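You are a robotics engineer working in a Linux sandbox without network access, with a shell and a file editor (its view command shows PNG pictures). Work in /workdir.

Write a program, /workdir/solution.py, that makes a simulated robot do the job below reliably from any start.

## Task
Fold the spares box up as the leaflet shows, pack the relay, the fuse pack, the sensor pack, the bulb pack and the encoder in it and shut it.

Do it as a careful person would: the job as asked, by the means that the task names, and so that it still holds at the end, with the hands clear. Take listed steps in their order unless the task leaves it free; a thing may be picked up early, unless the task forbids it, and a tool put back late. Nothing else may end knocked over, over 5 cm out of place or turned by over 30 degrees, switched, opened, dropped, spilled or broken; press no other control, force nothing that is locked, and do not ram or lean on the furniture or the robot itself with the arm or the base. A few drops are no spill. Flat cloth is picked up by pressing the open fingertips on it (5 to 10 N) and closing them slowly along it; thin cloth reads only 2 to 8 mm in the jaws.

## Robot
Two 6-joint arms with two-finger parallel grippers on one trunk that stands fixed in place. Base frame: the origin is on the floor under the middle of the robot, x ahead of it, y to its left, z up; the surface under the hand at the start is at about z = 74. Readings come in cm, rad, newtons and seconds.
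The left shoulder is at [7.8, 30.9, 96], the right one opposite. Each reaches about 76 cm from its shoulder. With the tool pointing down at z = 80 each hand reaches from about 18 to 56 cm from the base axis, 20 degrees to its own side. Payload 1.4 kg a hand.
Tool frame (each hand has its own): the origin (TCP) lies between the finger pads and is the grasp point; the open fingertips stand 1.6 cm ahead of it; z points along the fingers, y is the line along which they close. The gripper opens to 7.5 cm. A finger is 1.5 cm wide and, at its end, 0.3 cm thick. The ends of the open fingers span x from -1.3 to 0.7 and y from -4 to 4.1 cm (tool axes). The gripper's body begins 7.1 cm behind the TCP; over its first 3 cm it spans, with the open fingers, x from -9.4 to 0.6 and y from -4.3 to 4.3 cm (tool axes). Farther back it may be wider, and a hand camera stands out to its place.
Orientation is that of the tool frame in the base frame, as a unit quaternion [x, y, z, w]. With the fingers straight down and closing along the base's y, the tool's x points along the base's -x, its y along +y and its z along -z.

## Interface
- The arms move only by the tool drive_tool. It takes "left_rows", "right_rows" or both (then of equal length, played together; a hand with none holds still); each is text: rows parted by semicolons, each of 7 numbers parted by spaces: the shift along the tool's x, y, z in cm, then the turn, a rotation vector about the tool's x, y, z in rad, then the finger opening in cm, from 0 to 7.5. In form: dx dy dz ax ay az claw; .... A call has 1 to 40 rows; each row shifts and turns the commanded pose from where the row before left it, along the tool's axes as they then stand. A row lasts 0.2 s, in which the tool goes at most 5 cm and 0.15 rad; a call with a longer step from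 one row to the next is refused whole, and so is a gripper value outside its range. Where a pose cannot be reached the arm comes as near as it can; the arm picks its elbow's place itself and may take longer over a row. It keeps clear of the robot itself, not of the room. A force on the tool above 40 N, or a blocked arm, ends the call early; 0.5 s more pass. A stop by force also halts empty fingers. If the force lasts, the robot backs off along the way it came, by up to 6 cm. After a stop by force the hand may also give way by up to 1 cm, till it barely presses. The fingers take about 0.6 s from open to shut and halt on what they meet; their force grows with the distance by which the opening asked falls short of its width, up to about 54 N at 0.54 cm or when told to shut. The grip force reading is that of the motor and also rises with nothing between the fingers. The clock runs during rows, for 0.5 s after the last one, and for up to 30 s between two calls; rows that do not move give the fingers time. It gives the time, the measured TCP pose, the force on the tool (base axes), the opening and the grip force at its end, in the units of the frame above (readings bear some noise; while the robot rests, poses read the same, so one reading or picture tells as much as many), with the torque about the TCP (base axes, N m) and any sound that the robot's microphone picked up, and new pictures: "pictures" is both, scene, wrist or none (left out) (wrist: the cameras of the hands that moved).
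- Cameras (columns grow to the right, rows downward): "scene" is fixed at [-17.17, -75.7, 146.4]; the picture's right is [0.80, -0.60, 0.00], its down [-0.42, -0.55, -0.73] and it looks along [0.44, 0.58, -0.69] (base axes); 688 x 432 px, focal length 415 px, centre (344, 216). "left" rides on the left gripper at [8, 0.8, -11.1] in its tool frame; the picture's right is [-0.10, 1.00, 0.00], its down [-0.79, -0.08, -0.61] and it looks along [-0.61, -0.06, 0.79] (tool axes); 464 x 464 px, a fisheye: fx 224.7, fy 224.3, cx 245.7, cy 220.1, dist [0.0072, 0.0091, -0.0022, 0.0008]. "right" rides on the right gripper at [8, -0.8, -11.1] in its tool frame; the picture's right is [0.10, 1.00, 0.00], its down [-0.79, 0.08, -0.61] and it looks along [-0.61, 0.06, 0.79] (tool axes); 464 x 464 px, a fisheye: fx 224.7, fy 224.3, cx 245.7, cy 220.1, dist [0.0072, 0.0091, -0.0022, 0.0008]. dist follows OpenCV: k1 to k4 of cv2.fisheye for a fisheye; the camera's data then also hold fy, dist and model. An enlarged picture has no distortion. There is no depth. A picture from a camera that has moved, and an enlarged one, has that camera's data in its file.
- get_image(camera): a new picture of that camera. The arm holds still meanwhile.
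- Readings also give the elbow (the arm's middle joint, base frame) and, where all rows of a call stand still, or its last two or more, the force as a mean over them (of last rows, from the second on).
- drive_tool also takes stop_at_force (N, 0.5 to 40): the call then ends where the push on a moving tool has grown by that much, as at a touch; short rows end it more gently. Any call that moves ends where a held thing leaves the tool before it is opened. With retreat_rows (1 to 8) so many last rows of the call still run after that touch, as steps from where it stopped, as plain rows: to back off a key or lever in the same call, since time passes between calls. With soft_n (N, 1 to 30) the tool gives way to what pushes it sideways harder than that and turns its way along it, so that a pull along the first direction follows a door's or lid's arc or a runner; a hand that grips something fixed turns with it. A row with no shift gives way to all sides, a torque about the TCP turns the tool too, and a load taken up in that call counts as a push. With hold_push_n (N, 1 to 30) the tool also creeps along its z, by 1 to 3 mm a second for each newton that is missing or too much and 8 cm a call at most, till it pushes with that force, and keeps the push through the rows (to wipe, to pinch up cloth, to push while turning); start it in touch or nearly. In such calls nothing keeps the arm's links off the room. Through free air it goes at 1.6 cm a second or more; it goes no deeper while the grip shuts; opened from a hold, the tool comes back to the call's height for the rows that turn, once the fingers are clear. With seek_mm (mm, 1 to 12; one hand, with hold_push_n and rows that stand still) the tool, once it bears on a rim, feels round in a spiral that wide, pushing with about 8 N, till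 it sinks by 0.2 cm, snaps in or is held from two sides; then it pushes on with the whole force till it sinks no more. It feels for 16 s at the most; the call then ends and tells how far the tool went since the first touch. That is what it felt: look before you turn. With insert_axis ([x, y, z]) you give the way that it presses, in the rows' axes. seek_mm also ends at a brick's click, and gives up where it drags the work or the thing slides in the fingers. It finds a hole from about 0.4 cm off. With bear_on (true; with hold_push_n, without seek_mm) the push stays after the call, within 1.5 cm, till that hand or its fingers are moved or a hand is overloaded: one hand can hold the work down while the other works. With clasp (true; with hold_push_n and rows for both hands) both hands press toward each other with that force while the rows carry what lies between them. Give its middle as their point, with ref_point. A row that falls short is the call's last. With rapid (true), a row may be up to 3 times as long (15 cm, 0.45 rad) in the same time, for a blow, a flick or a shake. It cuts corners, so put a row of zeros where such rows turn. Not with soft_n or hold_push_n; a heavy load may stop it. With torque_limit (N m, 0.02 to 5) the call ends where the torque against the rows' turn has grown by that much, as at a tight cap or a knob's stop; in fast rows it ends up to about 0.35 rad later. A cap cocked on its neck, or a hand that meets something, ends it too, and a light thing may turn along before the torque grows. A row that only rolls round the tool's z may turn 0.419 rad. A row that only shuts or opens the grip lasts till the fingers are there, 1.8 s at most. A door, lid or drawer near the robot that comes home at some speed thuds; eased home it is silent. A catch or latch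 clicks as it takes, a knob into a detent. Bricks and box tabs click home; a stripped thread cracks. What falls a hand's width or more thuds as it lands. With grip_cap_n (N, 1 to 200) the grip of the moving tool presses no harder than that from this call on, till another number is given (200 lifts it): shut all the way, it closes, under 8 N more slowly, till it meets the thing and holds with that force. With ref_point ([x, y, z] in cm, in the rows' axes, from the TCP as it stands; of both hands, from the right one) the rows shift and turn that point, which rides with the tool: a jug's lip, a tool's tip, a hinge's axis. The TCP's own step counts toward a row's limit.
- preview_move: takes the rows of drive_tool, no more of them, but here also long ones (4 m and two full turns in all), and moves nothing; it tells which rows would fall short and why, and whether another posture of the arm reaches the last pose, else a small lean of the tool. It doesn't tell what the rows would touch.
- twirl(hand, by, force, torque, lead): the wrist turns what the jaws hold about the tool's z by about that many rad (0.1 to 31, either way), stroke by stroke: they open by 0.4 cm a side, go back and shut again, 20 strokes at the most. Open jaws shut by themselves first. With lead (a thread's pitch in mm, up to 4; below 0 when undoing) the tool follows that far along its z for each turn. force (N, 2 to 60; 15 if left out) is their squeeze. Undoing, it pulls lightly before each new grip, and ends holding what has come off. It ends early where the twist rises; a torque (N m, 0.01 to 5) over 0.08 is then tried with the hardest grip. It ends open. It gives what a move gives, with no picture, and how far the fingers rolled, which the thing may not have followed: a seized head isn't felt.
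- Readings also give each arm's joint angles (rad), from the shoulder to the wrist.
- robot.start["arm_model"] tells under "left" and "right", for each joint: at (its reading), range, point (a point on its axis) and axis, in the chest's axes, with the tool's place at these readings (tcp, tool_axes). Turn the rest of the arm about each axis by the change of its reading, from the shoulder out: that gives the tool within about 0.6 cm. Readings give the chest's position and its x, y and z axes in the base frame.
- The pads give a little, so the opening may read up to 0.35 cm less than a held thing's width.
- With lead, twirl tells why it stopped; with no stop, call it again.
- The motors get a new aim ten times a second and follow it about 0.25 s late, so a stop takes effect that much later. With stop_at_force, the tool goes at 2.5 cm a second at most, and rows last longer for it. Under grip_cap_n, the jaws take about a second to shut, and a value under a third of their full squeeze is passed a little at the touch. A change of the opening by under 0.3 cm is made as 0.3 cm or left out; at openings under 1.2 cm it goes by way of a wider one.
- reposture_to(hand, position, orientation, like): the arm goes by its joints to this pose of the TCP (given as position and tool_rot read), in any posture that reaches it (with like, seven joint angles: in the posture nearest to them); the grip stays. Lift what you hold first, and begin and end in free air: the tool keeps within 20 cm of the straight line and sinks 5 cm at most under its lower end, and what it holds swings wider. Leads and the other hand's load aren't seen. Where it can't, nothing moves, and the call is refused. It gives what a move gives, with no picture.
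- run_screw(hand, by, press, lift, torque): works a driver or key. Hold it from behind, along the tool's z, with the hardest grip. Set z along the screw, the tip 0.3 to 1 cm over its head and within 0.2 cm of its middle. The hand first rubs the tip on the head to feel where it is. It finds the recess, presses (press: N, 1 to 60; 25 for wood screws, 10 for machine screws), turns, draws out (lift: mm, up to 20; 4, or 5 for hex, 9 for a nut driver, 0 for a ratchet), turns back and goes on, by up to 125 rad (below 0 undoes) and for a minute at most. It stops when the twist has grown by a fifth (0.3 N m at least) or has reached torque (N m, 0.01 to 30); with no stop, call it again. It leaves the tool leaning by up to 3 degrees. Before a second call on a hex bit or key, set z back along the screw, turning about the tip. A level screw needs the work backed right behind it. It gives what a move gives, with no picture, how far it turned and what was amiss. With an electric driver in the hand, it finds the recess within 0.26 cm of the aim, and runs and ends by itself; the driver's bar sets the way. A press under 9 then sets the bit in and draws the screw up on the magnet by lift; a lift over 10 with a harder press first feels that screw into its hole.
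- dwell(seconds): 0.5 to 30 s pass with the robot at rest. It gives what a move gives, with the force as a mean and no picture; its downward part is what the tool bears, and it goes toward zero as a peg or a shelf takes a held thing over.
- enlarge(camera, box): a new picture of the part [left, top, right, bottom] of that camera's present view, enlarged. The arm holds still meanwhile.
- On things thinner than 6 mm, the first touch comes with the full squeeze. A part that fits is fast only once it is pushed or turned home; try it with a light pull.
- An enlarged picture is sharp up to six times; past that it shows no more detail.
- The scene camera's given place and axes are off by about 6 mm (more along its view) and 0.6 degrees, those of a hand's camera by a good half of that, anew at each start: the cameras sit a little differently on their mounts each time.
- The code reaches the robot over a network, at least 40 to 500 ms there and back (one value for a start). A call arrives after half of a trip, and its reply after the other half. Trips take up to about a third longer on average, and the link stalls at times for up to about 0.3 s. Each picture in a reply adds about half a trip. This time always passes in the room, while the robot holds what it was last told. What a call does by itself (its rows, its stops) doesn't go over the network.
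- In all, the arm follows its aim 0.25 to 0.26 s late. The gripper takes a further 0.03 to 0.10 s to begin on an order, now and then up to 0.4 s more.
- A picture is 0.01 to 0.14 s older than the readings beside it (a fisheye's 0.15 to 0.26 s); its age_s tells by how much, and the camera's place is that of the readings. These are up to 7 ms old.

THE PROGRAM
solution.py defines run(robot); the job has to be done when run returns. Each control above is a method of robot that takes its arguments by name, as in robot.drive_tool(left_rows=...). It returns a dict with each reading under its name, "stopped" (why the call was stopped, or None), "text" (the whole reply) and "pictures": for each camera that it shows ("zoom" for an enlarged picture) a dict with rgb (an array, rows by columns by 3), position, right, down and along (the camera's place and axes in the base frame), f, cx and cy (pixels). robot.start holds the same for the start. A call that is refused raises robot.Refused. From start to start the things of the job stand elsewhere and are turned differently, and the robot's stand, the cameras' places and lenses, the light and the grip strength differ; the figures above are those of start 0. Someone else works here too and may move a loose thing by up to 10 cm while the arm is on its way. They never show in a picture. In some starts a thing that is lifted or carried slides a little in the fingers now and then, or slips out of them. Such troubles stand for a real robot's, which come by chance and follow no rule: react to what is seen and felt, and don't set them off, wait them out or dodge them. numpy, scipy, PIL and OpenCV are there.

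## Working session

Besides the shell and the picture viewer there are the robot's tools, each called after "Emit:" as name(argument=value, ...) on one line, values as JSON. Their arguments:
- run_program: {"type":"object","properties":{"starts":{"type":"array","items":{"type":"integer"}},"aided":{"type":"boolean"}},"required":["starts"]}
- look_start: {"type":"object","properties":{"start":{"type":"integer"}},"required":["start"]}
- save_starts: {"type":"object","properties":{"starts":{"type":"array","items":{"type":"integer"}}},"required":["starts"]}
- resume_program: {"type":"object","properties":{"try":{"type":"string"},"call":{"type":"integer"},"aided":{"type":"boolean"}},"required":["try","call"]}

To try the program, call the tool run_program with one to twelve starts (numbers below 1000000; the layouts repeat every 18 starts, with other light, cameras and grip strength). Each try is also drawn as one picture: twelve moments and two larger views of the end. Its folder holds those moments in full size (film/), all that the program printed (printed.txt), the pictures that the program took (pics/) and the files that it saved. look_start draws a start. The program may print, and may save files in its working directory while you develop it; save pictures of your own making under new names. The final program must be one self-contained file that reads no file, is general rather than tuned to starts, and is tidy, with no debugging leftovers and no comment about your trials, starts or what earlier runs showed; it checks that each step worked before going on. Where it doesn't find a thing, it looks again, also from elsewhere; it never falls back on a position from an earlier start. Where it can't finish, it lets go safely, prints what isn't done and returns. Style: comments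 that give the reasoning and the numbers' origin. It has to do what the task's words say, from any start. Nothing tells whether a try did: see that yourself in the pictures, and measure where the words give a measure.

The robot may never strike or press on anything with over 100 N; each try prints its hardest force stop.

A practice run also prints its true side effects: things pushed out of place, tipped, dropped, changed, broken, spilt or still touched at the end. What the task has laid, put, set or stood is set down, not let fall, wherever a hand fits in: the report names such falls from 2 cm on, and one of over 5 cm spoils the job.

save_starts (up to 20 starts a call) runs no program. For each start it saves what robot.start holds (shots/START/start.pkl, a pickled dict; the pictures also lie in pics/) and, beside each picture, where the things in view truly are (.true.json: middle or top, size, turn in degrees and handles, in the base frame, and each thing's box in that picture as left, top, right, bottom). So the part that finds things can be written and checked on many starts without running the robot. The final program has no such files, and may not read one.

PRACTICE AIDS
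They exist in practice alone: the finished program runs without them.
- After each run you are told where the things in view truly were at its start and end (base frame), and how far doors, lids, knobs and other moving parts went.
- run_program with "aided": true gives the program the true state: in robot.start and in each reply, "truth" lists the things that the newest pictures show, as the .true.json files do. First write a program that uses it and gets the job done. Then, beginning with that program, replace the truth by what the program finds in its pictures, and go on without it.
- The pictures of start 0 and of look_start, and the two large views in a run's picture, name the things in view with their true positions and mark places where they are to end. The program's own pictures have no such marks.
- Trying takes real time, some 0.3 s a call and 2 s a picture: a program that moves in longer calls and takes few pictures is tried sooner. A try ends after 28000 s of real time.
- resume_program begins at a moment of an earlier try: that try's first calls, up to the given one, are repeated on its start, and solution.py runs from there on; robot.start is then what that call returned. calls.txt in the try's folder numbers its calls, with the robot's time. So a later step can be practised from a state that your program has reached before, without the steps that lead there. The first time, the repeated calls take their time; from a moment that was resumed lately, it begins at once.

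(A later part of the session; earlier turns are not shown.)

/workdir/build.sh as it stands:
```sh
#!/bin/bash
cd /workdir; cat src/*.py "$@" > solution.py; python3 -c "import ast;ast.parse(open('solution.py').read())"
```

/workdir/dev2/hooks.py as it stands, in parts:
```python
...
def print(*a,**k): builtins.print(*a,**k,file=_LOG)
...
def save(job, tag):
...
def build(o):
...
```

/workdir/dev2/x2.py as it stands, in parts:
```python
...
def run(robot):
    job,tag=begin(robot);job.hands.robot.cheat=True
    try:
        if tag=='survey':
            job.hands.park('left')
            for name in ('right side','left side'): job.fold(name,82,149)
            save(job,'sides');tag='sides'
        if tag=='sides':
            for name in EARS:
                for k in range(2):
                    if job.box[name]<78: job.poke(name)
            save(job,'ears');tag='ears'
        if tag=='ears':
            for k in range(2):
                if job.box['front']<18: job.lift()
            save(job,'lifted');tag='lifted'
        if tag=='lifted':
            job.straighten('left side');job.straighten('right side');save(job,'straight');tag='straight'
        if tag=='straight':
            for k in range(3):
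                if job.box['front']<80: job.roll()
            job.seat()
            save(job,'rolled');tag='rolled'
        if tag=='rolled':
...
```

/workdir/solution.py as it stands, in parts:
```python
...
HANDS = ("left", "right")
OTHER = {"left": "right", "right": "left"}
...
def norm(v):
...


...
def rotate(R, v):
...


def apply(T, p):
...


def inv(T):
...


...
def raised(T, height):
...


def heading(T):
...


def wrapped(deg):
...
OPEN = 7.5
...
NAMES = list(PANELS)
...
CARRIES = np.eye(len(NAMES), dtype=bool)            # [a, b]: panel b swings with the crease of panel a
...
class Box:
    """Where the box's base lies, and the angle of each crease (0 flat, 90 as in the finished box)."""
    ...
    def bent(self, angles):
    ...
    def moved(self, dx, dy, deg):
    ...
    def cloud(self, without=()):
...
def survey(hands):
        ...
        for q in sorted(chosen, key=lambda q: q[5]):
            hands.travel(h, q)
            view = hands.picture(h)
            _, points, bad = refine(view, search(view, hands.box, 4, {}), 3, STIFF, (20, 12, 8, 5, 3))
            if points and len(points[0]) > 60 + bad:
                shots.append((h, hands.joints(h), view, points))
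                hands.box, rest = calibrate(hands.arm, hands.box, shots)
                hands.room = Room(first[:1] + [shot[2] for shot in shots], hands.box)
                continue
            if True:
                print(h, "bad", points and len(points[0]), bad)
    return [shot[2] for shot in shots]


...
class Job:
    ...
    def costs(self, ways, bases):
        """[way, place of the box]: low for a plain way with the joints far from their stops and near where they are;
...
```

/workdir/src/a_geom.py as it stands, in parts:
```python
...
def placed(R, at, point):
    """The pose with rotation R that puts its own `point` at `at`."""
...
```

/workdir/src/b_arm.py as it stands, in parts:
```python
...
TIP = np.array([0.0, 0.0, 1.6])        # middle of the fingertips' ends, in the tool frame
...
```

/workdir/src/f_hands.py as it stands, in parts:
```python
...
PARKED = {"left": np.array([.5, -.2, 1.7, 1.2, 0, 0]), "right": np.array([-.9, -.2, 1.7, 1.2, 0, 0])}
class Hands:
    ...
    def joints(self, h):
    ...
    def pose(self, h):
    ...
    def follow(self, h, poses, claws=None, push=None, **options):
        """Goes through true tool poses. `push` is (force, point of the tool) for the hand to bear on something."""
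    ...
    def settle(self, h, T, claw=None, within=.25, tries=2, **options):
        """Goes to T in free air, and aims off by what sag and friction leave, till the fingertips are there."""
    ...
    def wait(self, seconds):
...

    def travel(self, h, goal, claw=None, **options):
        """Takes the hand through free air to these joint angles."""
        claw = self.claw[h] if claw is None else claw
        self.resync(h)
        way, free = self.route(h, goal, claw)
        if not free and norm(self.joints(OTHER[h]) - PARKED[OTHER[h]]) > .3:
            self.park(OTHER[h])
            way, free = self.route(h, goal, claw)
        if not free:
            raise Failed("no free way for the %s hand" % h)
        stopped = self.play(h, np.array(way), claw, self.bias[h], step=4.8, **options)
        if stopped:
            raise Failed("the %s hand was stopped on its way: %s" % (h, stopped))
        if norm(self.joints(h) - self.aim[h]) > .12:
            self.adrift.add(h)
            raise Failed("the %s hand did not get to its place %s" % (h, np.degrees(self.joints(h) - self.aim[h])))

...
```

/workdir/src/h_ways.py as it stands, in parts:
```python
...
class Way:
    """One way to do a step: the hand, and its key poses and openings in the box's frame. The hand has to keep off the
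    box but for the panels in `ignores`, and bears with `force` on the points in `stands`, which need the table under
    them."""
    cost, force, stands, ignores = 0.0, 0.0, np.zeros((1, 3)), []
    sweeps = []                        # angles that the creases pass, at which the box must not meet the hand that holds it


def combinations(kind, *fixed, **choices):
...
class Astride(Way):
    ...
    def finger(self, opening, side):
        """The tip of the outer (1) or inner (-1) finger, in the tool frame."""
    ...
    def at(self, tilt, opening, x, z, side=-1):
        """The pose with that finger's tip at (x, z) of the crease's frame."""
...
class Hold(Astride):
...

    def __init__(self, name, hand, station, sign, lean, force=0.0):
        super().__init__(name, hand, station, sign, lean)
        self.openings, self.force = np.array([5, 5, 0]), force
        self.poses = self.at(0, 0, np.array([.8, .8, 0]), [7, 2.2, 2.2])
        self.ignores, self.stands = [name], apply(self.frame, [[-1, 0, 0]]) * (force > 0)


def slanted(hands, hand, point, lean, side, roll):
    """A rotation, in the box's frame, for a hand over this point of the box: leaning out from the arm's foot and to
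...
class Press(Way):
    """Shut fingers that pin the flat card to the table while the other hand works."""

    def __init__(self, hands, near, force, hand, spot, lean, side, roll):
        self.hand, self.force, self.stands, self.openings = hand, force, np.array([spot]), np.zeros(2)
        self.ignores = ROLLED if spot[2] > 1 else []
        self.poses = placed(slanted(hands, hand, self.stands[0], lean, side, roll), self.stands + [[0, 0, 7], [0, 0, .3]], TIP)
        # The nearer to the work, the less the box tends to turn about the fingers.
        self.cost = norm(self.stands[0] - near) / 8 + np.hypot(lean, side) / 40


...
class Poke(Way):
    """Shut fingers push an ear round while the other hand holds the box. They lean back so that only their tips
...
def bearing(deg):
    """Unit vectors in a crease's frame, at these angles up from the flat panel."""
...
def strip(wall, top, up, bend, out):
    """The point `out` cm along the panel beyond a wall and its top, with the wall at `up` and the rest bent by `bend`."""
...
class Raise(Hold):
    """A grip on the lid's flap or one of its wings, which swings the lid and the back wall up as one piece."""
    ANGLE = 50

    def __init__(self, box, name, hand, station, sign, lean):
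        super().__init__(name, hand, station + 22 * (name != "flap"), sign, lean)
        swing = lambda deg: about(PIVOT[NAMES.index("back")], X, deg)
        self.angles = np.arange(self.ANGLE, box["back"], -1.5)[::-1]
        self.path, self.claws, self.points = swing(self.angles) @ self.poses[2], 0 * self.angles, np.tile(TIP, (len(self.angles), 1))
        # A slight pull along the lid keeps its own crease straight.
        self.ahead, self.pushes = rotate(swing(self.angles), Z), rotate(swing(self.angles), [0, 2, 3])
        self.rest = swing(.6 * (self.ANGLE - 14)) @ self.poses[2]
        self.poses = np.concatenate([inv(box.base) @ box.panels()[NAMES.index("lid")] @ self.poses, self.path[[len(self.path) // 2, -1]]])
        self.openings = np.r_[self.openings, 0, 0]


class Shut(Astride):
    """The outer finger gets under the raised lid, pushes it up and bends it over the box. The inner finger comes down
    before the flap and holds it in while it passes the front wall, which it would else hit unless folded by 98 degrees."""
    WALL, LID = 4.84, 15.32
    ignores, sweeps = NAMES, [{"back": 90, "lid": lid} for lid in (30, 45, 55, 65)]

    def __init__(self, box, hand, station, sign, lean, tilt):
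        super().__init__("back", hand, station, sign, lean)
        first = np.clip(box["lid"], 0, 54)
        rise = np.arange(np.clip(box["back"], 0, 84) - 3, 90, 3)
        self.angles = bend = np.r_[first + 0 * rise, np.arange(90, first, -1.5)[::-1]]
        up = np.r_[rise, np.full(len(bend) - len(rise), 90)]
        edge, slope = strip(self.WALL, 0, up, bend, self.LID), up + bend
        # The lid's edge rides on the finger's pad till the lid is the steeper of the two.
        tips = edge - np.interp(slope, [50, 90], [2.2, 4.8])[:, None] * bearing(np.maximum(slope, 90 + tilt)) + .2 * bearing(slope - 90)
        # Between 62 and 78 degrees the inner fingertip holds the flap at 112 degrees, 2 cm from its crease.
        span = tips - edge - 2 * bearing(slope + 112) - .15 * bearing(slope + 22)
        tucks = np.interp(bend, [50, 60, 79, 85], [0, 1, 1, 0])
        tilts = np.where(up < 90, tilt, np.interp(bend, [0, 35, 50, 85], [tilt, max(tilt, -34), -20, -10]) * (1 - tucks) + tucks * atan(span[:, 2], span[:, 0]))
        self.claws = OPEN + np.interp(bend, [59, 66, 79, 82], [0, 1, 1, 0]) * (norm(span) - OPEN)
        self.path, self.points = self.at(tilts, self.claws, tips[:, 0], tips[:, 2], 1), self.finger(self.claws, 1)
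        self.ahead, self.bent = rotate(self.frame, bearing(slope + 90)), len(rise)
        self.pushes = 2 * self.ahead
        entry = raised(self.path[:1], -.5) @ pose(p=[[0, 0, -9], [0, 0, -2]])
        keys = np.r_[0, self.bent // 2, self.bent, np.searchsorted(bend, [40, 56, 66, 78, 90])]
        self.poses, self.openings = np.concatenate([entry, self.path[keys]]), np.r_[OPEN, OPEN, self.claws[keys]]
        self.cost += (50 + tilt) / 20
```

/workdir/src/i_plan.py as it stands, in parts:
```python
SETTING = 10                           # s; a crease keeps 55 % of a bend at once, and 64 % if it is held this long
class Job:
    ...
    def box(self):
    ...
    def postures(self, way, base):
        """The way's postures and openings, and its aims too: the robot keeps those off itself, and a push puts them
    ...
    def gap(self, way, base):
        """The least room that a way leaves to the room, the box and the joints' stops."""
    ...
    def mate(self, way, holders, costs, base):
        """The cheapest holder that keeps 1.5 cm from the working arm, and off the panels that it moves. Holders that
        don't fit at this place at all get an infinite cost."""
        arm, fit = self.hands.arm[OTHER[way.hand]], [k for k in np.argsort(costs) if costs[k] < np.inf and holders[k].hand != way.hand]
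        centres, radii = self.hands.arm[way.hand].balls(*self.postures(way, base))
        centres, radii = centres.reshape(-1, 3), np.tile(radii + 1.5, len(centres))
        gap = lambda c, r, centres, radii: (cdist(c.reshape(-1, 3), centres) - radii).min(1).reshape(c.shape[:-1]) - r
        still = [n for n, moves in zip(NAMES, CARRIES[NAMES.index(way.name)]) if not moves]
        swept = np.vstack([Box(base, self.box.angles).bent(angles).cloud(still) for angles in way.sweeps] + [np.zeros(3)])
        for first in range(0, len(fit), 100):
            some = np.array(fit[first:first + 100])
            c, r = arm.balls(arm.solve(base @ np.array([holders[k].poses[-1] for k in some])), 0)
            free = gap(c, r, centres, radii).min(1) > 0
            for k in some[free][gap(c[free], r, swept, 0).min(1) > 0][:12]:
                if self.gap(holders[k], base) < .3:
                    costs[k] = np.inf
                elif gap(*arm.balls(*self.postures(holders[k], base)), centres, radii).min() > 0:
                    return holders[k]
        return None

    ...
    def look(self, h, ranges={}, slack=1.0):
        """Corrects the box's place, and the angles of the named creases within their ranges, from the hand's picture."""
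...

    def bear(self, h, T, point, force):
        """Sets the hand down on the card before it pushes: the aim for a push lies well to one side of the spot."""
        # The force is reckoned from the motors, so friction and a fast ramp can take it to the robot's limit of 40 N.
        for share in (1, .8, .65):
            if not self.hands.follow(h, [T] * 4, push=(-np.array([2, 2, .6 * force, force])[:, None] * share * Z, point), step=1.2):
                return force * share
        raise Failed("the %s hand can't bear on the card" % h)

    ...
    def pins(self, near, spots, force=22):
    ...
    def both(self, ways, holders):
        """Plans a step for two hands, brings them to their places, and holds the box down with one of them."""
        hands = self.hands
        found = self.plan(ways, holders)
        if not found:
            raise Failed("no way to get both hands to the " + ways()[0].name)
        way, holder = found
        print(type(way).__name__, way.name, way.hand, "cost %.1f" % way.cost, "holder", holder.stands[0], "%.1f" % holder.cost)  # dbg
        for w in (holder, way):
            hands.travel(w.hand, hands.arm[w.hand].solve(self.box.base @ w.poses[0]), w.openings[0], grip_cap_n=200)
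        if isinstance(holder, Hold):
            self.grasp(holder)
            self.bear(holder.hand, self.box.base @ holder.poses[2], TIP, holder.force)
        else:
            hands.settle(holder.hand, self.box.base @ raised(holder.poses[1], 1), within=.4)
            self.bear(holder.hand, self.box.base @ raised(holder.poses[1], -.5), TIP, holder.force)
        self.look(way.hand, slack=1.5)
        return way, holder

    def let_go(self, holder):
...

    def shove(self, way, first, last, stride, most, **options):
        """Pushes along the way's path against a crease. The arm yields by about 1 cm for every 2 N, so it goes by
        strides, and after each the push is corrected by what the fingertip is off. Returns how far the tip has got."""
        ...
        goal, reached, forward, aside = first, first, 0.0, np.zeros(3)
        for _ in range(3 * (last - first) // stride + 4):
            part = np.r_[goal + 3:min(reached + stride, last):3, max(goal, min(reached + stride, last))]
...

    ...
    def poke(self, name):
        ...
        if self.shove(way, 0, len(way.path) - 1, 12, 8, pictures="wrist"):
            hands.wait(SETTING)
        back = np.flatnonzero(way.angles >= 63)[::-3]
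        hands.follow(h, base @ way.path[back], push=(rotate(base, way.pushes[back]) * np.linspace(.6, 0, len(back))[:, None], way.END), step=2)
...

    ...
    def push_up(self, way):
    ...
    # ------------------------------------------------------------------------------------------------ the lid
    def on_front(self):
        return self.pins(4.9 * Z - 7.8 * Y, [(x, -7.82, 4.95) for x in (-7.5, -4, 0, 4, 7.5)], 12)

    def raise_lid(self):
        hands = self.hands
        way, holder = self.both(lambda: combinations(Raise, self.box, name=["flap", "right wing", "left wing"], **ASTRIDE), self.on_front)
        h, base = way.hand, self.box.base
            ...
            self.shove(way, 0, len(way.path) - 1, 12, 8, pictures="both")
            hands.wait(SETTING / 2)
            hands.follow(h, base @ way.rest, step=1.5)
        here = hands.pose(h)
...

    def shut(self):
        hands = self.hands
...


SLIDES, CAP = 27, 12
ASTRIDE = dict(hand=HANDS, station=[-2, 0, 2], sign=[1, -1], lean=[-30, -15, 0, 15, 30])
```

View /workdir/pics/leaf.png

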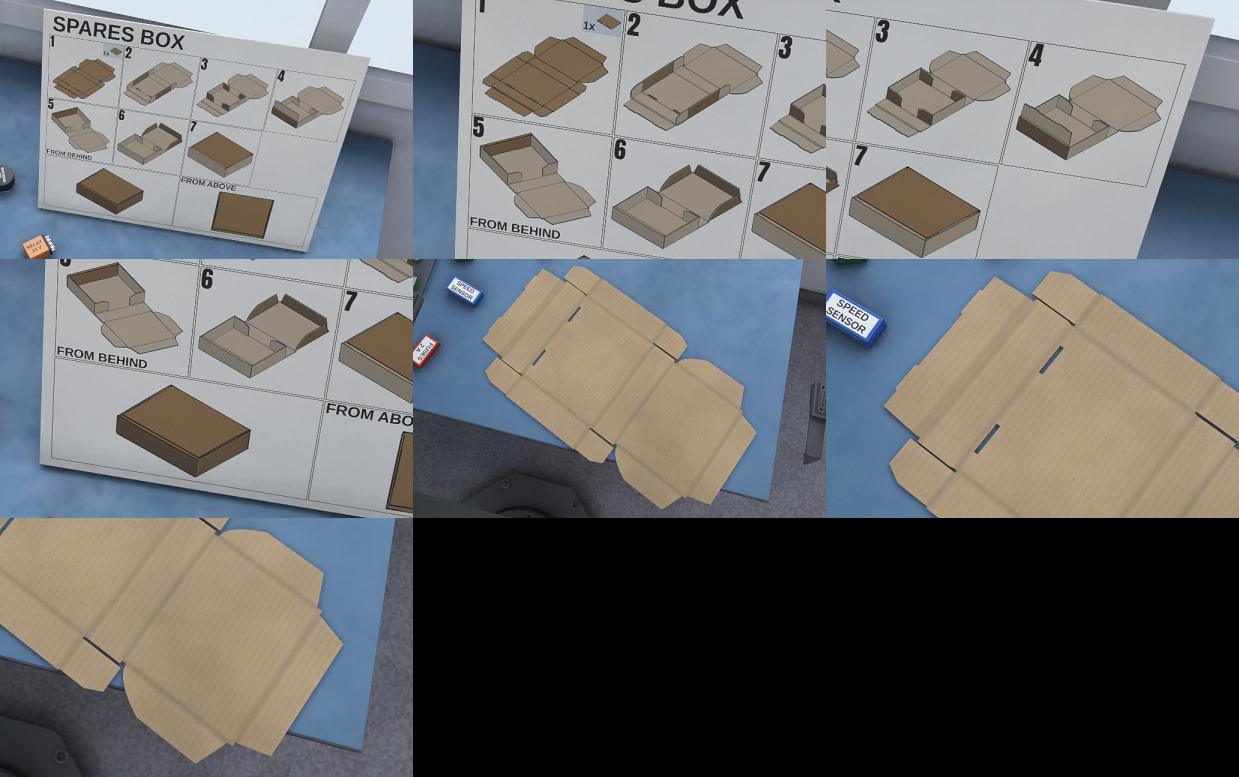

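View /workdir/runs/042_start17/film.png

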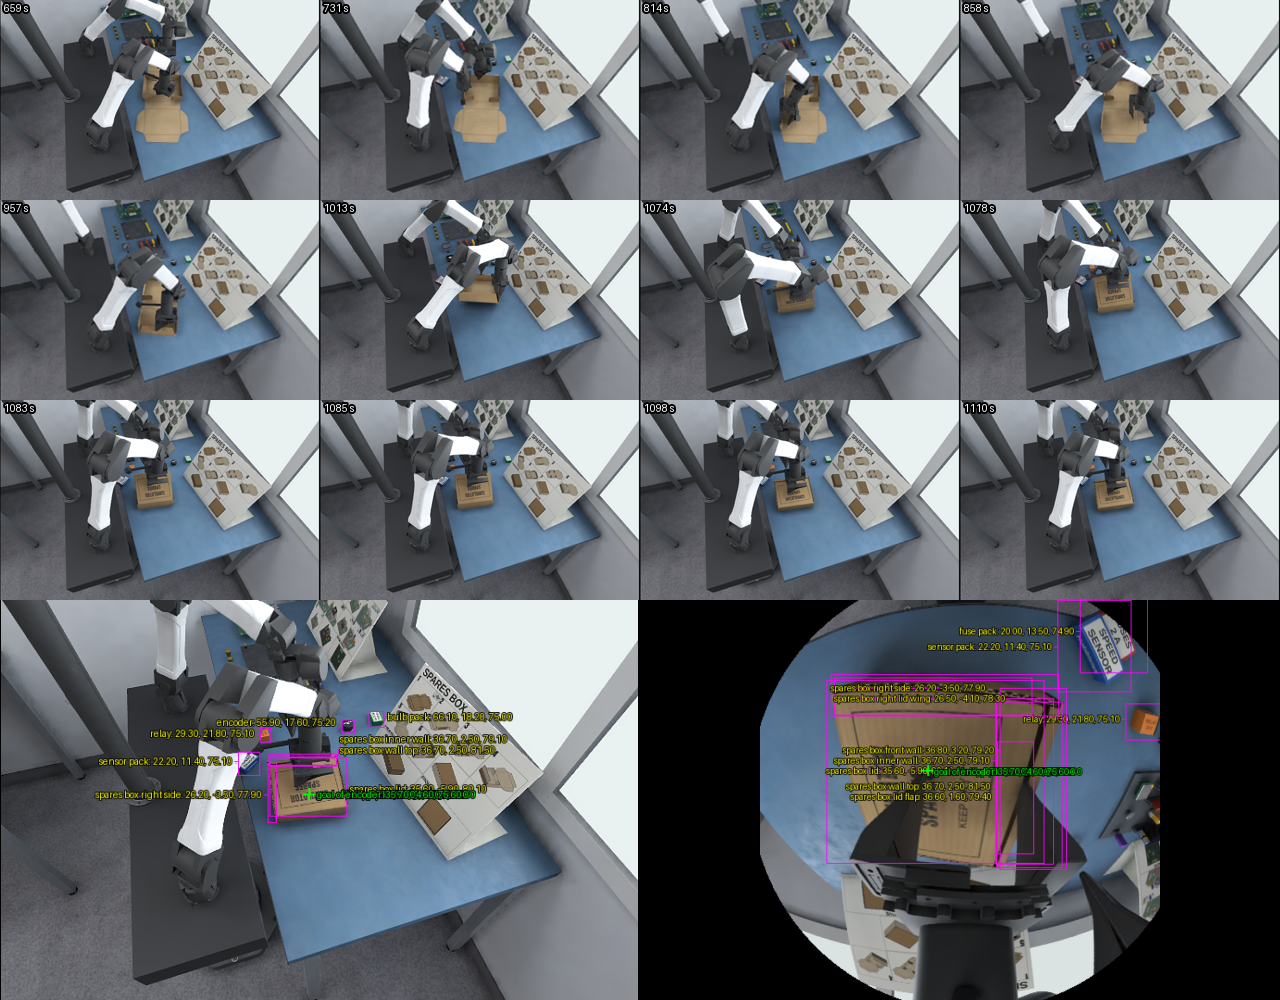

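```bash
cd /workdir; python3 - <<'E'
import re
p='src/h_ways.py';s=open(p).read()
s=s.replace('''    sweeps = []                        # angles that the creases pass, at which the box must not meet the hand that holds it
''','''    sweeps = []                        # angles that the creases pass, at which the box must not meet the hand that holds it
    shared = None                      # how many of the key poses that hand stays for, if not for all
''')
s=s.replace('''    def __init__(self, name, hand, station, sign, lean, force=0.0):
        super().__init__(name, hand, station, sign, lean)
        self.openings, self.force = np.array([5, 5, 0]), force
        self.poses = self.at(0, 0, np.array([.8, .8, 0]), [7, 2.2, 2.2])''','''    def __init__(self, name, hand, station, sign, lean, force=0.0, height=2.2):
        super().__init__(name, hand, station, sign, lean)
        self.openings, self.force = np.array([5, 5, 0]), force
        self.poses = self.at(0, 0, np.array([.8, .8, 0]), [6.5, height, height])''')
i=s.index('class Shut(Astride)')
s=s[:i]+'''class Shut(Astride):
    """The outer finger gets under the raised lid, pushes it up and bends it over the box. The inner finger comes down
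    before the flap, which lands on the front wall at about 75 degrees unless it is folded by 98."""
    WALL, LID, LEVER, ALONE, LANDS = 4.84, 15.32, 10.5, 36, 77
    ignores, shared, sweeps = NAMES, 6, [{"back": 90, "lid": lid} for lid in (0, 20, ALONE + 3)]

    def __init__(self, box, hand, station, sign, lean, tilt):
        super().__init__("back", hand, station, sign, lean)
        first = np.clip(box["lid"], 0, self.ALONE - 3)
        rise = np.arange(np.clip(box["back"], 0, 84) - 3, 90, 3)
        self.angles = bend = np.r_[first + 0 * rise, np.arange(90, first, -1.5)[::-1]]
        up = np.r_[rise, np.full(len(bend) - len(rise), 90)]
        edge, slope = strip(self.WALL, 0, up, bend, self.LID), up + bend
        # The lid's edge rides on the finger's pad till the lid is the steeper of the two.
        inset = np.interp(slope, [50, 90], [2.2, self.LID - self.LEVER])
        self.tips = edge - inset[:, None] * bearing(np.maximum(slope, 90 + tilt)) + .2 * bearing(slope - 90)
        tilts = np.where(up < 90, tilt, np.interp(bend, [0, 35, 50, 75, 84], [tilt, max(tilt, -34), -20, -5, -10]))
        self.claws = np.full(len(bend), OPEN)
        self.path, self.points = self.at(tilts, OPEN, self.tips[:, 0], self.tips[:, 2], 1), self.finger(self.claws, 1)
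        self.ahead, self.bent = rotate(self.frame, bearing(slope + 90)), len(rise)
        self.pushes = 2 * self.ahead
        entry = raised(self.path[:1], -.5) @ pose(p=[[0, 0, -9], [0, 0, -2]])
        keys = np.r_[0, self.bent // 2, self.bent, np.searchsorted(bend, [self.ALONE, 56, 75, 90])]
        self.poses = np.concatenate([entry, self.path[keys], self.tuck(np.array([5.0]))])
        self.openings = np.r_[OPEN, OPEN, self.claws[keys], 5]
        self.cost += (50 + tilt) / 20

    def tuck(self, opening):
        """With the outer finger on the landed lid, a tilt of 12 degrees puts the inner one 1.5 cm over the front wall."""
        x, _, z = self.tips[np.searchsorted(self.angles, self.LANDS)]
        return self.at(12, opening, x, z, 1)
'''
s=s.replace("    ANGLE = 50\n","    ANGLE = 56\n")
open(p,'w').write(s)

p='src/i_plan.py';s=open(p).read()
s=s.replace('''        centres, radii = self.hands.arm[way.hand].balls(*self.postures(way, base))
''','''        centres, radii = self.hands.arm[way.hand].balls(*(part[:way.shared] for part in self.postures(way, base)))
''')
s=s.replace('''                elif gap(*arm.balls(*self.postures(holders[k], base)), centres, radii).min() > 0:
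                    return holders[k]''','''                    continue
                balls = arm.balls(*self.postures(holders[k], base))
                if gap(*balls, centres, radii).min() > 0 and (not way.shared or gap(*balls, swept, 0).min() > 0):
                    return holders[k]''')
i=s.index('    def on_front(self)');j=s.index('    def raise_lid')
s=s[:i]+'''    def on_side(self):
        return combinations(Hold, name=["right side", "left side"], hand=HANDS, station=[-4, -2], sign=[1, -1],
                            lean=[-36, -24, -12, 0, 12, 24, 36], force=[16], height=[2.9])

'''+s[j:]
s=s.replace('self.on_front','self.on_side')
s=s.replace("hands.wait(SETTING / 2)\n            hands.follow(h, base @ way.rest","hands.wait(SETTING)\n            hands.follow(h, base @ way.rest")
i=s.index('    def shut(self)');j=s.index('SLIDES, CAP')
s=s[:i]+'''    def shut(self, hold=SETTING):
        hands = self.hands
        way, holder = self.both(lambda: combinations(Shut, self.box, **dict(ASTRIDE, station=[-4, 0, 4]), tilt=[-42, -34, -26]), self.on_side)
        h = way.hand
        self.push_up(way)
        alone, middle, lands, last = np.searchsorted(way.angles, [way.ALONE, 57, way.LANDS + 3, 90])
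        self.shove(way, way.bent, alone, 12, 3, pictures="both")
        hands.box = self.box.bent({"back": 90, "lid": way.ALONE})
        self.let_go(holder)
        hands.follow(holder.hand, self.box.base @ holder.poses[0] @ pose(p=-6 * Z), step=3)
        hands.travel(holder.hand, PARKED[holder.hand], alone=True)
        self.look(h, {"lid": (15, 50)}, 2)
        self.shove(way, alone, middle, 7, 3, pictures="both")
        self.look(h, {"lid": (40, 70)}, 2)
        reached = self.shove(way, middle, lands, 6, 3, pictures="both", tries=1)
        self.look(h, {"lid": (65, 90)}, 1)
        base = self.box.base
        depth = lambda opening: apply(inv(base) @ hands.pose(h), way.finger(opening, 1))[2]
        if depth(OPEN) > way.tips[lands, 2] + .2:
            hands.follow(h, base @ way.tuck(np.array([OPEN])), OPEN, (-6 * Z, way.finger(OPEN, 1)), step=1, pictures="both")
            self.tell(way, "tilted")  # dbg
            landed = depth(OPEN)
            for opening in np.arange(6, 3.9, -.4):
                hands.follow(h, base @ way.tuck(opening), opening, (-6 * Z + 1.5 * base[:3, 1], way.finger(opening, 1)), step=1, still=1, pictures="both")
                self.tell(way, "tuck %.1f" % opening)  # dbg
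                if depth(opening) < landed - .5:
                    break
            hands.follow(h, base @ way.path[lands], OPEN, (-4 * Z, way.finger(OPEN, 1)), step=1, pictures="both")
            self.tell(way, "opened")  # dbg
        for force in (4, 12, 24):
            hands.follow(h, base @ way.path[-1], OPEN, (-force * Z, way.points[-1]), still=3, step=1, pictures="both")
            self.tell(way, "pressed %d" % force)  # dbg
        hands.wait(hold)
        for up in (0, 1, 3, 8):
            hands.follow(h, raised(base @ way.path[-1], up), step=1, pictures="both")
            self.tell(way, "free %d" % up)  # dbg
        hands.follow(h, raised(base @ way.path[-1], 20) @ pose(p=0 * Z), pictures="both")
        hands.wait(10)
        self.look(h, {"lid": (30, 93), "back": (40, 93)}, 2)


'''+s[j:]
s=s.replace("def shove(self, way, first, last, stride, most, **options):","def shove(self, way, first, last, stride, most, tries=4, **options):").replace("range(3 * (last - first) // stride + 4)","range(3 * (last - first) // stride + tries)")
open(p,'w').write(s)
p='src/f_hands.py';s=open(p).read()
s=s.replace("def travel(self, h, goal, claw=None, **options):","def travel(self, h, goal, claw=None, alone=False, **options):").replace("if not free and norm(self.joints(OTHER[h])","if not free and not alone and norm(self.joints(OTHER[h])")
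open(p,'w').write(s)
p='dev2/x2.py';s=open(p).read()
s=s.replace('''            for k in range(2):
                if job.box['back']<14: job.raise_lid()
            job.shut()''','''            for k in range(2):
                if job.box['back']<14: job.raise_lid()
            save(job,'raised');tag='raised'
        if tag=='raised':
            job.shut()
            save(job,'shut1')
            if job.box['lid']<80: job.shut(120)''')
open(p,'w').write(s)
E
./build.sh dev2/hooks.py dev2/x2.py; cat > tools/t5.py <<'E'
from common import *
import os;os.chdir('/tmp')
exec(open('/workdir/solution.py').read());print=builtins.print
c=pickle.load(open('/workdir/runs/041_start17/ck_421_wings.pkl','rb'));job=build(c[6]);H=job.hands
class Done(Exception): pass
def travel(*a,**k): raise Done
H.travel=travel
def draw(way,goal): print('  draw',way.name,way.hand,way.station,way.sign,way.lean,goal[:2,3]-H.box.base[:2,3],'%.0f'%wrapped(heading(goal)-heading(H.box.base)));H.box=Box(goal,H.box.angles)
job.draw=draw
_p=job.plan
def plan(*a,**k):
    f=_p(*a,**k)
    if f:
        for w in f: print('   ',type(w).__name__,{k:v for k,v in w.__dict__.items() if k in('name','hand','station','sign','lean')})
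    return f
job.plan=plan
for f,b in ((job.raise_lid,0),(job.shut,22)):
    H.box=H.box.bent({'back':b})
    t0=time.time()
    try: f()
    except Done: pass
    print(time.time()-t0)
E
cd tools; python3 t5.py
```

```text
  draw right side right 3 1 0 [ 0. -4.] 32
    Raise {'name': 'flap', 'hand': 'right', 'station': 2, 'sign': -1, 'lean': 15}
    Hold {'name': 'left side', 'hand': 'left', 'station': -4, 'sign': 1, 'lean': -36}
Raise flap right cost 0.5 holder [-8.65 -4.    0.  ] 1.2
2.583648443222046Traceback (most recent call last):
  File "/workdir/tools/t5.py", line 20, in <module>
    try: f()
         ~^^
  File "<string>", line 1441, in shut
  File "<string>", line 1232, in both
Failed: no way to get both hands to the back
```

```bash
cd /workdir/tools; cat > t6.py <<'E'
from common import *
import os;os.chdir('/tmp')
exec(open('/workdir/solution.py').read());print=builtins.print
c=pickle.load(open('/workdir/runs/041_start17/ck_421_wings.pkl','rb'));job=build(c[6]);H=job.hands
print(H.box.base[:3,3],heading(H.box.base))
H.box=H.box.moved(0,-4,32).bent({'back':22});base=H.box.base
ways=combinations(Shut, job.box, **dict(ASTRIDE, station=[-4, 0, 4]), tilt=[-42, -34, -26]);hs=job.on_side()
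cw=job.costs(ways,base[None])[:,0];ch=job.costs(hs,base[None])[:,0]
gap = lambda c, r, centres, radii: (cdist(c.reshape(-1, 3), centres) - radii).min(1).reshape(c.shape[:-1]) - r
still=[n for n,m in zip(NAMES,CARRIES[NAMES.index('back')]) if not m]
W=[w for w,c in zip(ways,cw) if c<np.inf and job.gap(w,base)>.3]
print(len(W),[(w.hand[0],w.station,w.sign,w.lean) for w in W])
for h,c in zip(hs,ch):
    if c<np.inf and h.hand=='left':
        b=H.arm[h.hand].balls(*job.postures(h,base))
        sw=[gap(*b,H.box.bent({'back':90,'lid':l}).cloud(still),0).min(1)[[0,2]].round(1) for l in (0,20,30,39)]
        best=[]
        for w in W:
            ce,r=H.arm[w.hand].balls(*(p[:w.shared] for p in job.postures(w,base)));best.append(gap(*b,ce.reshape(-1,3),np.tile(r+1.5,len(ce))).min())
        print(h.name,h.station,h.sign,h.lean,'gap %.1f'%job.gap(h,base),*sw,'arm %.1f'%max(best))
E
python3 t6.py
```

```text
[40.1  -1.07 74.16] 157.97074291269843
21 [('r', -4, -1, 15), ('r', -4, -1, 15), ('r', -4, -1, 15), ('r', -4, -1, 30), ('r', -4, -1, 30), ('r', -4, -1, 30), ('r', 0, -1, 0), ('r', 0, -1, 15), ('r', 0, -1, 15), ('r', 0, -1, 15), ('r', 0, -1, 30), ('r', 0, -1, 30), ('r', 0, -1, 30), ('r', 4, -1, 0), ('r', 4, -1, 0), ('r', 4, -1, 15), ('r', 4, -1, 15), ('r', 4, -1, 15), ('r', 4, -1, 30), ('r', 4, -1, 30), ('r', 4, -1, 30)]
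right side -4 -1 -12 gap 2.2 [-1.7 -1.9] [-2.1 -2.6] [-1.6 -2.1] [-1.7 -1.2] arm -4.6
right side -4 -1 0 gap 2.7 [-0.7 -2.6] [-1.5 -2. ] [-1.4 -2.6] [-2.1 -1.4] arm -3.7
right side -4 -1 12 gap 3.0 [ 1.  -0.4] [-1.5 -0.8] [-2.4 -1. ] [-0.9 -2.3] arm -2.4
right side -4 -1 24 gap 2.4 [3.3 2.8] [-1.2 -0.1] [-1. -1.] [-0.7 -1.5] arm -0.9
right side -4 -1 36 gap 1.9 [5.  4.9] [-0.   1.3] [-0.7 -1. ] [-0.8 -1.7] arm 3.2
right side -2 -1 -12 gap 1.9 [-1.6 -2.1] [-1.7 -1.5] [-1.8 -1.1] [-0.9 -1.8] arm -4.0
right side -2 -1 0 gap 2.5 [-1.7 -2.4] [-1.7 -2.4] [-1.5 -1.5] [-1.4 -1.3] arm -4.2
right side -2 -1 12 gap 2.9 [-0.8 -1.2] [-1.7 -1.1] [-1.4 -2.1] [-1.9 -1.5] arm -3.7
right side -2 -1 24 gap 3.2 [1.6 1. ] [-1.4 -0.9] [-1.9 -0.9] [-0.9 -1.9] arm -1.8
right side -2 -1 36 gap 2.9 [3.3 2.9] [-0.7 -0.2] [-0.7 -1.5] [-0.8 -2.1] arm 1.2
left side -4 1 -36 gap 0.8 [5.  4.9] [-0.   1.3] [-0.7 -1. ] [-0.8 -1.7] arm 7.4
left side -4 1 -24 gap 0.1 [3.3 2.8] [-1.2 -0.1] [-1. -1.] [-0.7 -1.5] arm 5.8
left side -2 1 -36 gap 0.3 [3.3 2.9] [-0.7 -0.2] [-0.6 -1.5] [-0.8 -2.1] arm 6.8
left side -2 1 -24 gap 0.3 [1.6 1. ] [-1.4 -0.9] [-1.9 -0.9] [-0.9 -1.9] arm 4.5
```

```bash
cd /workdir; python3 - <<'E'
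p='src/h_ways.py';s=open(p).read()
s=s.replace('''    """Shut fingers that pin the flat card to the table while the other hand works."""
''','''    """Shut fingers that pin the box to the table while the other hand works, by the lowest corner of their end."""
''')
s=s.replace('''        self.poses = placed(slanted(hands, hand, self.stands[0], lean, side, roll), self.stands + [[0, 0, 7], [0, 0, .3]], TIP)
''','''        R = slanted(hands, hand, self.stands[0], lean, side, roll)
        self.point = Poke.END - np.clip(8 * R[2], -1, 1) * [.75, .3, 0]
        self.poses = placed(R, self.stands + [[0, 0, 6], [0, 0, 0]], self.point)
''')
s=s.replace("15.32, 10.5, 36, 77","15.32, 10.5, 51, 77").replace("for lid in (0, 20, ALONE + 3)]","for lid in (20, 32, 44, ALONE + 3)]")
s=s.replace("NAMES, 6, [","NAMES, 7, [").replace("[self.ALONE, 56, 75, 90]","[33, self.ALONE, 75, 90]")
open(p,'w').write(s)
p='src/i_plan.py';s=open(p).read()
s=s.replace("def bear(self, h, T, point, force):","def bear(self, h, T, point, force, aside=np.zeros(3)):")
s=s.replace("push=(-np.array([2, 2, .6 * force, force])[:, None] * share * Z, point)","push=(np.outer([0, 0, .3, 1], aside) - np.outer([2, 2, .6 * force, force], share * Z), point)")
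s=s.replace('''            hands.settle(holder.hand, self.box.base @ raised(holder.poses[1], 1), within=.4)
            self.bear(holder.hand, self.box.base @ raised(holder.poses[1], -.5), TIP, holder.force)
''','''            high = holder.stands[0, 2] > 1
            if high:
                self.look(holder.hand)
            hands.settle(holder.hand, self.box.base @ raised(holder.poses[1], 1), within=.15 if high else .4)
            self.bear(holder.hand, self.box.base @ raised(holder.poses[1], -.2), holder.point, holder.force, 2.5 * high * self.box.base[:3, 1])
            print("     holder at", apply(inv(self.box.base) @ hands.pose(holder.hand), holder.point))  # dbg
''')
s=s.replace('''tilt=[-42, -34, -26]), self.on_side)''','''tilt=[-42, -34, -26]),
                                lambda: self.pins(4.8 * Z - 7.8 * Y, [(x, -7.82, 4.85) for x in (-2.5, 0, 2.5)], 16))''')
s=s.replace("station=[-4, 0, 4]), tilt","station=[-2.5, 0, 2.5]), tilt")
s=s.replace('''        alone, middle, lands, last = np.searchsorted(way.angles, [way.ALONE, 57, way.LANDS + 3, 90])
''','''        alone, lands = np.searchsorted(way.angles, [way.ALONE, way.LANDS + 3])
''')
s=s.replace('''        self.look(h, {"lid": (15, 50)}, 2)
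        self.shove(way, alone, middle, 7, 3, pictures="both")
        self.look(h, {"lid": (40, 70)}, 2)
        reached = self.shove(way, middle, lands''','''        self.look(h, {"lid": (35, 65)}, 2)
        reached = self.shove(way, alone, lands''')
s=s.replace('''        hands.box = self.box.bent({"back": 90, "lid": way.ALONE})
''','''        print("     holder at", apply(inv(self.box.base) @ hands.pose(holder.hand), holder.point))  # dbg
        hands.box = self.box.bent({"back": 90, "lid": way.ALONE})
''')
open(p,'w').write(s)
E
./build.sh dev2/hooks.py dev2/x2.py; cd tools; python3 t5.py
```

```text
  draw right side right 3 1 0 [ 0. -4.] 32
    Raise {'name': 'flap', 'hand': 'right', 'station': 2, 'sign': -1, 'lean': 15}
    Hold {'name': 'left side', 'hand': 'left', 'station': -4, 'sign': 1, 'lean': -36}
Raise flap right cost 0.5 holder [-8.65 -4.    0.  ] 1.2
2.478583812713623
    Shut {'name': 'back', 'hand': 'right', 'station': 2.5, 'sign': -1, 'lean': 15}
    Press {'hand': 'left'}
Shut back right cost 0.9 holder [ 0.   -7.82  4.85] 0.9
0.743976354598999
```

Emit:
resume_program(try="041_start17", call=421, aided=true)

```text
start 17: the program ran to its end; ended at 1321 s after 122 calls; force stops 0; side effects: none; picture: runs/044_start17/film.png
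truly, at the start (base frame, cm): spares box middle [39.9, -12.5, 74.1], turned 154.0 degrees; relay middle [29.3, 21.8, 75.1], turned 90.0 degrees; spares box inside top [39.8, -12.7, 74.3], turned 154.0 degrees; fuse pack middle [22.9, 12.3, 74.9], turned 36.0 degrees; sensor pack middle [33.9, 12.2, 75.1], turned 84.0 degrees; bulb pack middle [66.1, 18.2, 75.0], turned -96.0 degrees; encoder middle [55.9, 17.6, 75.2], turned 4.0 degrees; spares box right side middle [29.0, -7.2, 74.1], turned to 0.0 degrees (shut 90.0, open 0.0); processor middle [41.1, 28.2, 76.0], turned -90.0 degrees; processor fan middle [30.1, 31.0, 74.7], turned -90.0 degrees; spares box right front ear middle [33.8, 2.4, 74.1], turned to -0.0 degrees (shut 90.0, open 0.0); spares box right back ear middle [24.4, -16.6, 74.1], turned to 0.0 degrees (shut 90.0, open 0.0); coin cell middle [47.1, 28.2, 76.0], turned -90.0 degrees; spares box front wall middle [44.5, -3.0, 74.1], turned to -0.0 degrees (shut 90.0, open 0.0); spares box back wall middle [35.2, -22.0, 74.1], turned to -0.0 degrees (shut 90.0, open 0.0); spares box wall top middle [45.7, -0.6, 74.1], turned to -0.0 degrees (shut 90.0, open 0.0)
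truly, at the end (base frame, cm): spares box middle [39.6, -9.6, 74.1], turned -167.0 degrees; relay middle [29.3, 21.8, 75.1], turned 90.0 degrees; fuse pack middle [20.0, 13.5, 74.9], turned 39.0 degrees; sensor pack middle [22.2, 11.4, 75.1], turned 39.0 degrees; bulb pack middle [66.1, 18.2, 75.0], turned -96.0 degrees; encoder middle [55.9, 17.6, 75.2], turned 4.0 degrees; spares box lid flap middle [37.7, -1.2, 82.0], turned to -9.2 degrees (shut 90.0, open 0.0); spares box wall top middle [37.8, -1.9, 79.0], turned to 88.8 degrees (shut 90.0, open 0.0); spares box lid middle [39.8, -10.4, 80.2], turned to 84.3 degrees (shut 90.0, open 0.0); spares box front wall middle [37.8, -1.6, 76.6], turned to 89.4 degrees (shut 90.0, open 0.0); spares box right lid wing middle [30.6, -11.9, 78.4], turned to 87.9 degrees (shut 90.0, open 0.0); spares box right side middle [30.2, -11.7, 76.6], turned to 90.1 degrees (shut 90.0, open 0.0); spares box back wall middle [41.4, -17.7, 76.6], turned to 86.6 degrees (shut 90.0, open 0.0); heat sink middle [30.1, 42.0, 75.5], turned -90.0 degrees; red memory module middle [40.4, 39.2, 76.4], turned -90.0 degrees; red memory module middle [44.4, 39.2, 76.4], turned -90.0 degrees
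truly, parts that move: spares box right side turns from 90 (shut) to 0 (open) degrees: 0 at the start, 0 to 90.8 on the way, 90.1 at the end; spares box right front ear turns from 90 (shut) to 0 (open) degrees: -0 at the start, -0 to 89.6 on the way, 89.6 at the end; spares box right back ear turns from 90 (shut) to 0 (open) degrees: 0 at the start, 0 to 99.6 on the way, 89.4 at the end; spares box front wall turns from 90 (shut) to 0 (open) degrees: -0 at the start, -0 to 90.5 on the way, 89.4 at the end; spares box back wall turns from 90 (shut) to 0 (open) degrees: -0 at the start, -0.5 to 90.5 on the way, 86.6 at the end; spares box wall top turns from 90 (shut) to 0 (open) degrees: -0 at the start, -0 to 89.2 on the way, 88.8 at the end; spares box lid flap turns from 90 (shut) to 0 (open) degrees: 84.9 at the start, -67.5 to 84.9 on the way, -9.2 at the end; spares box lid turns from 90 (shut) to 0 (open) degrees: -0 at the start, -1.2 to 95.5 on the way, 84.3 at the end
```

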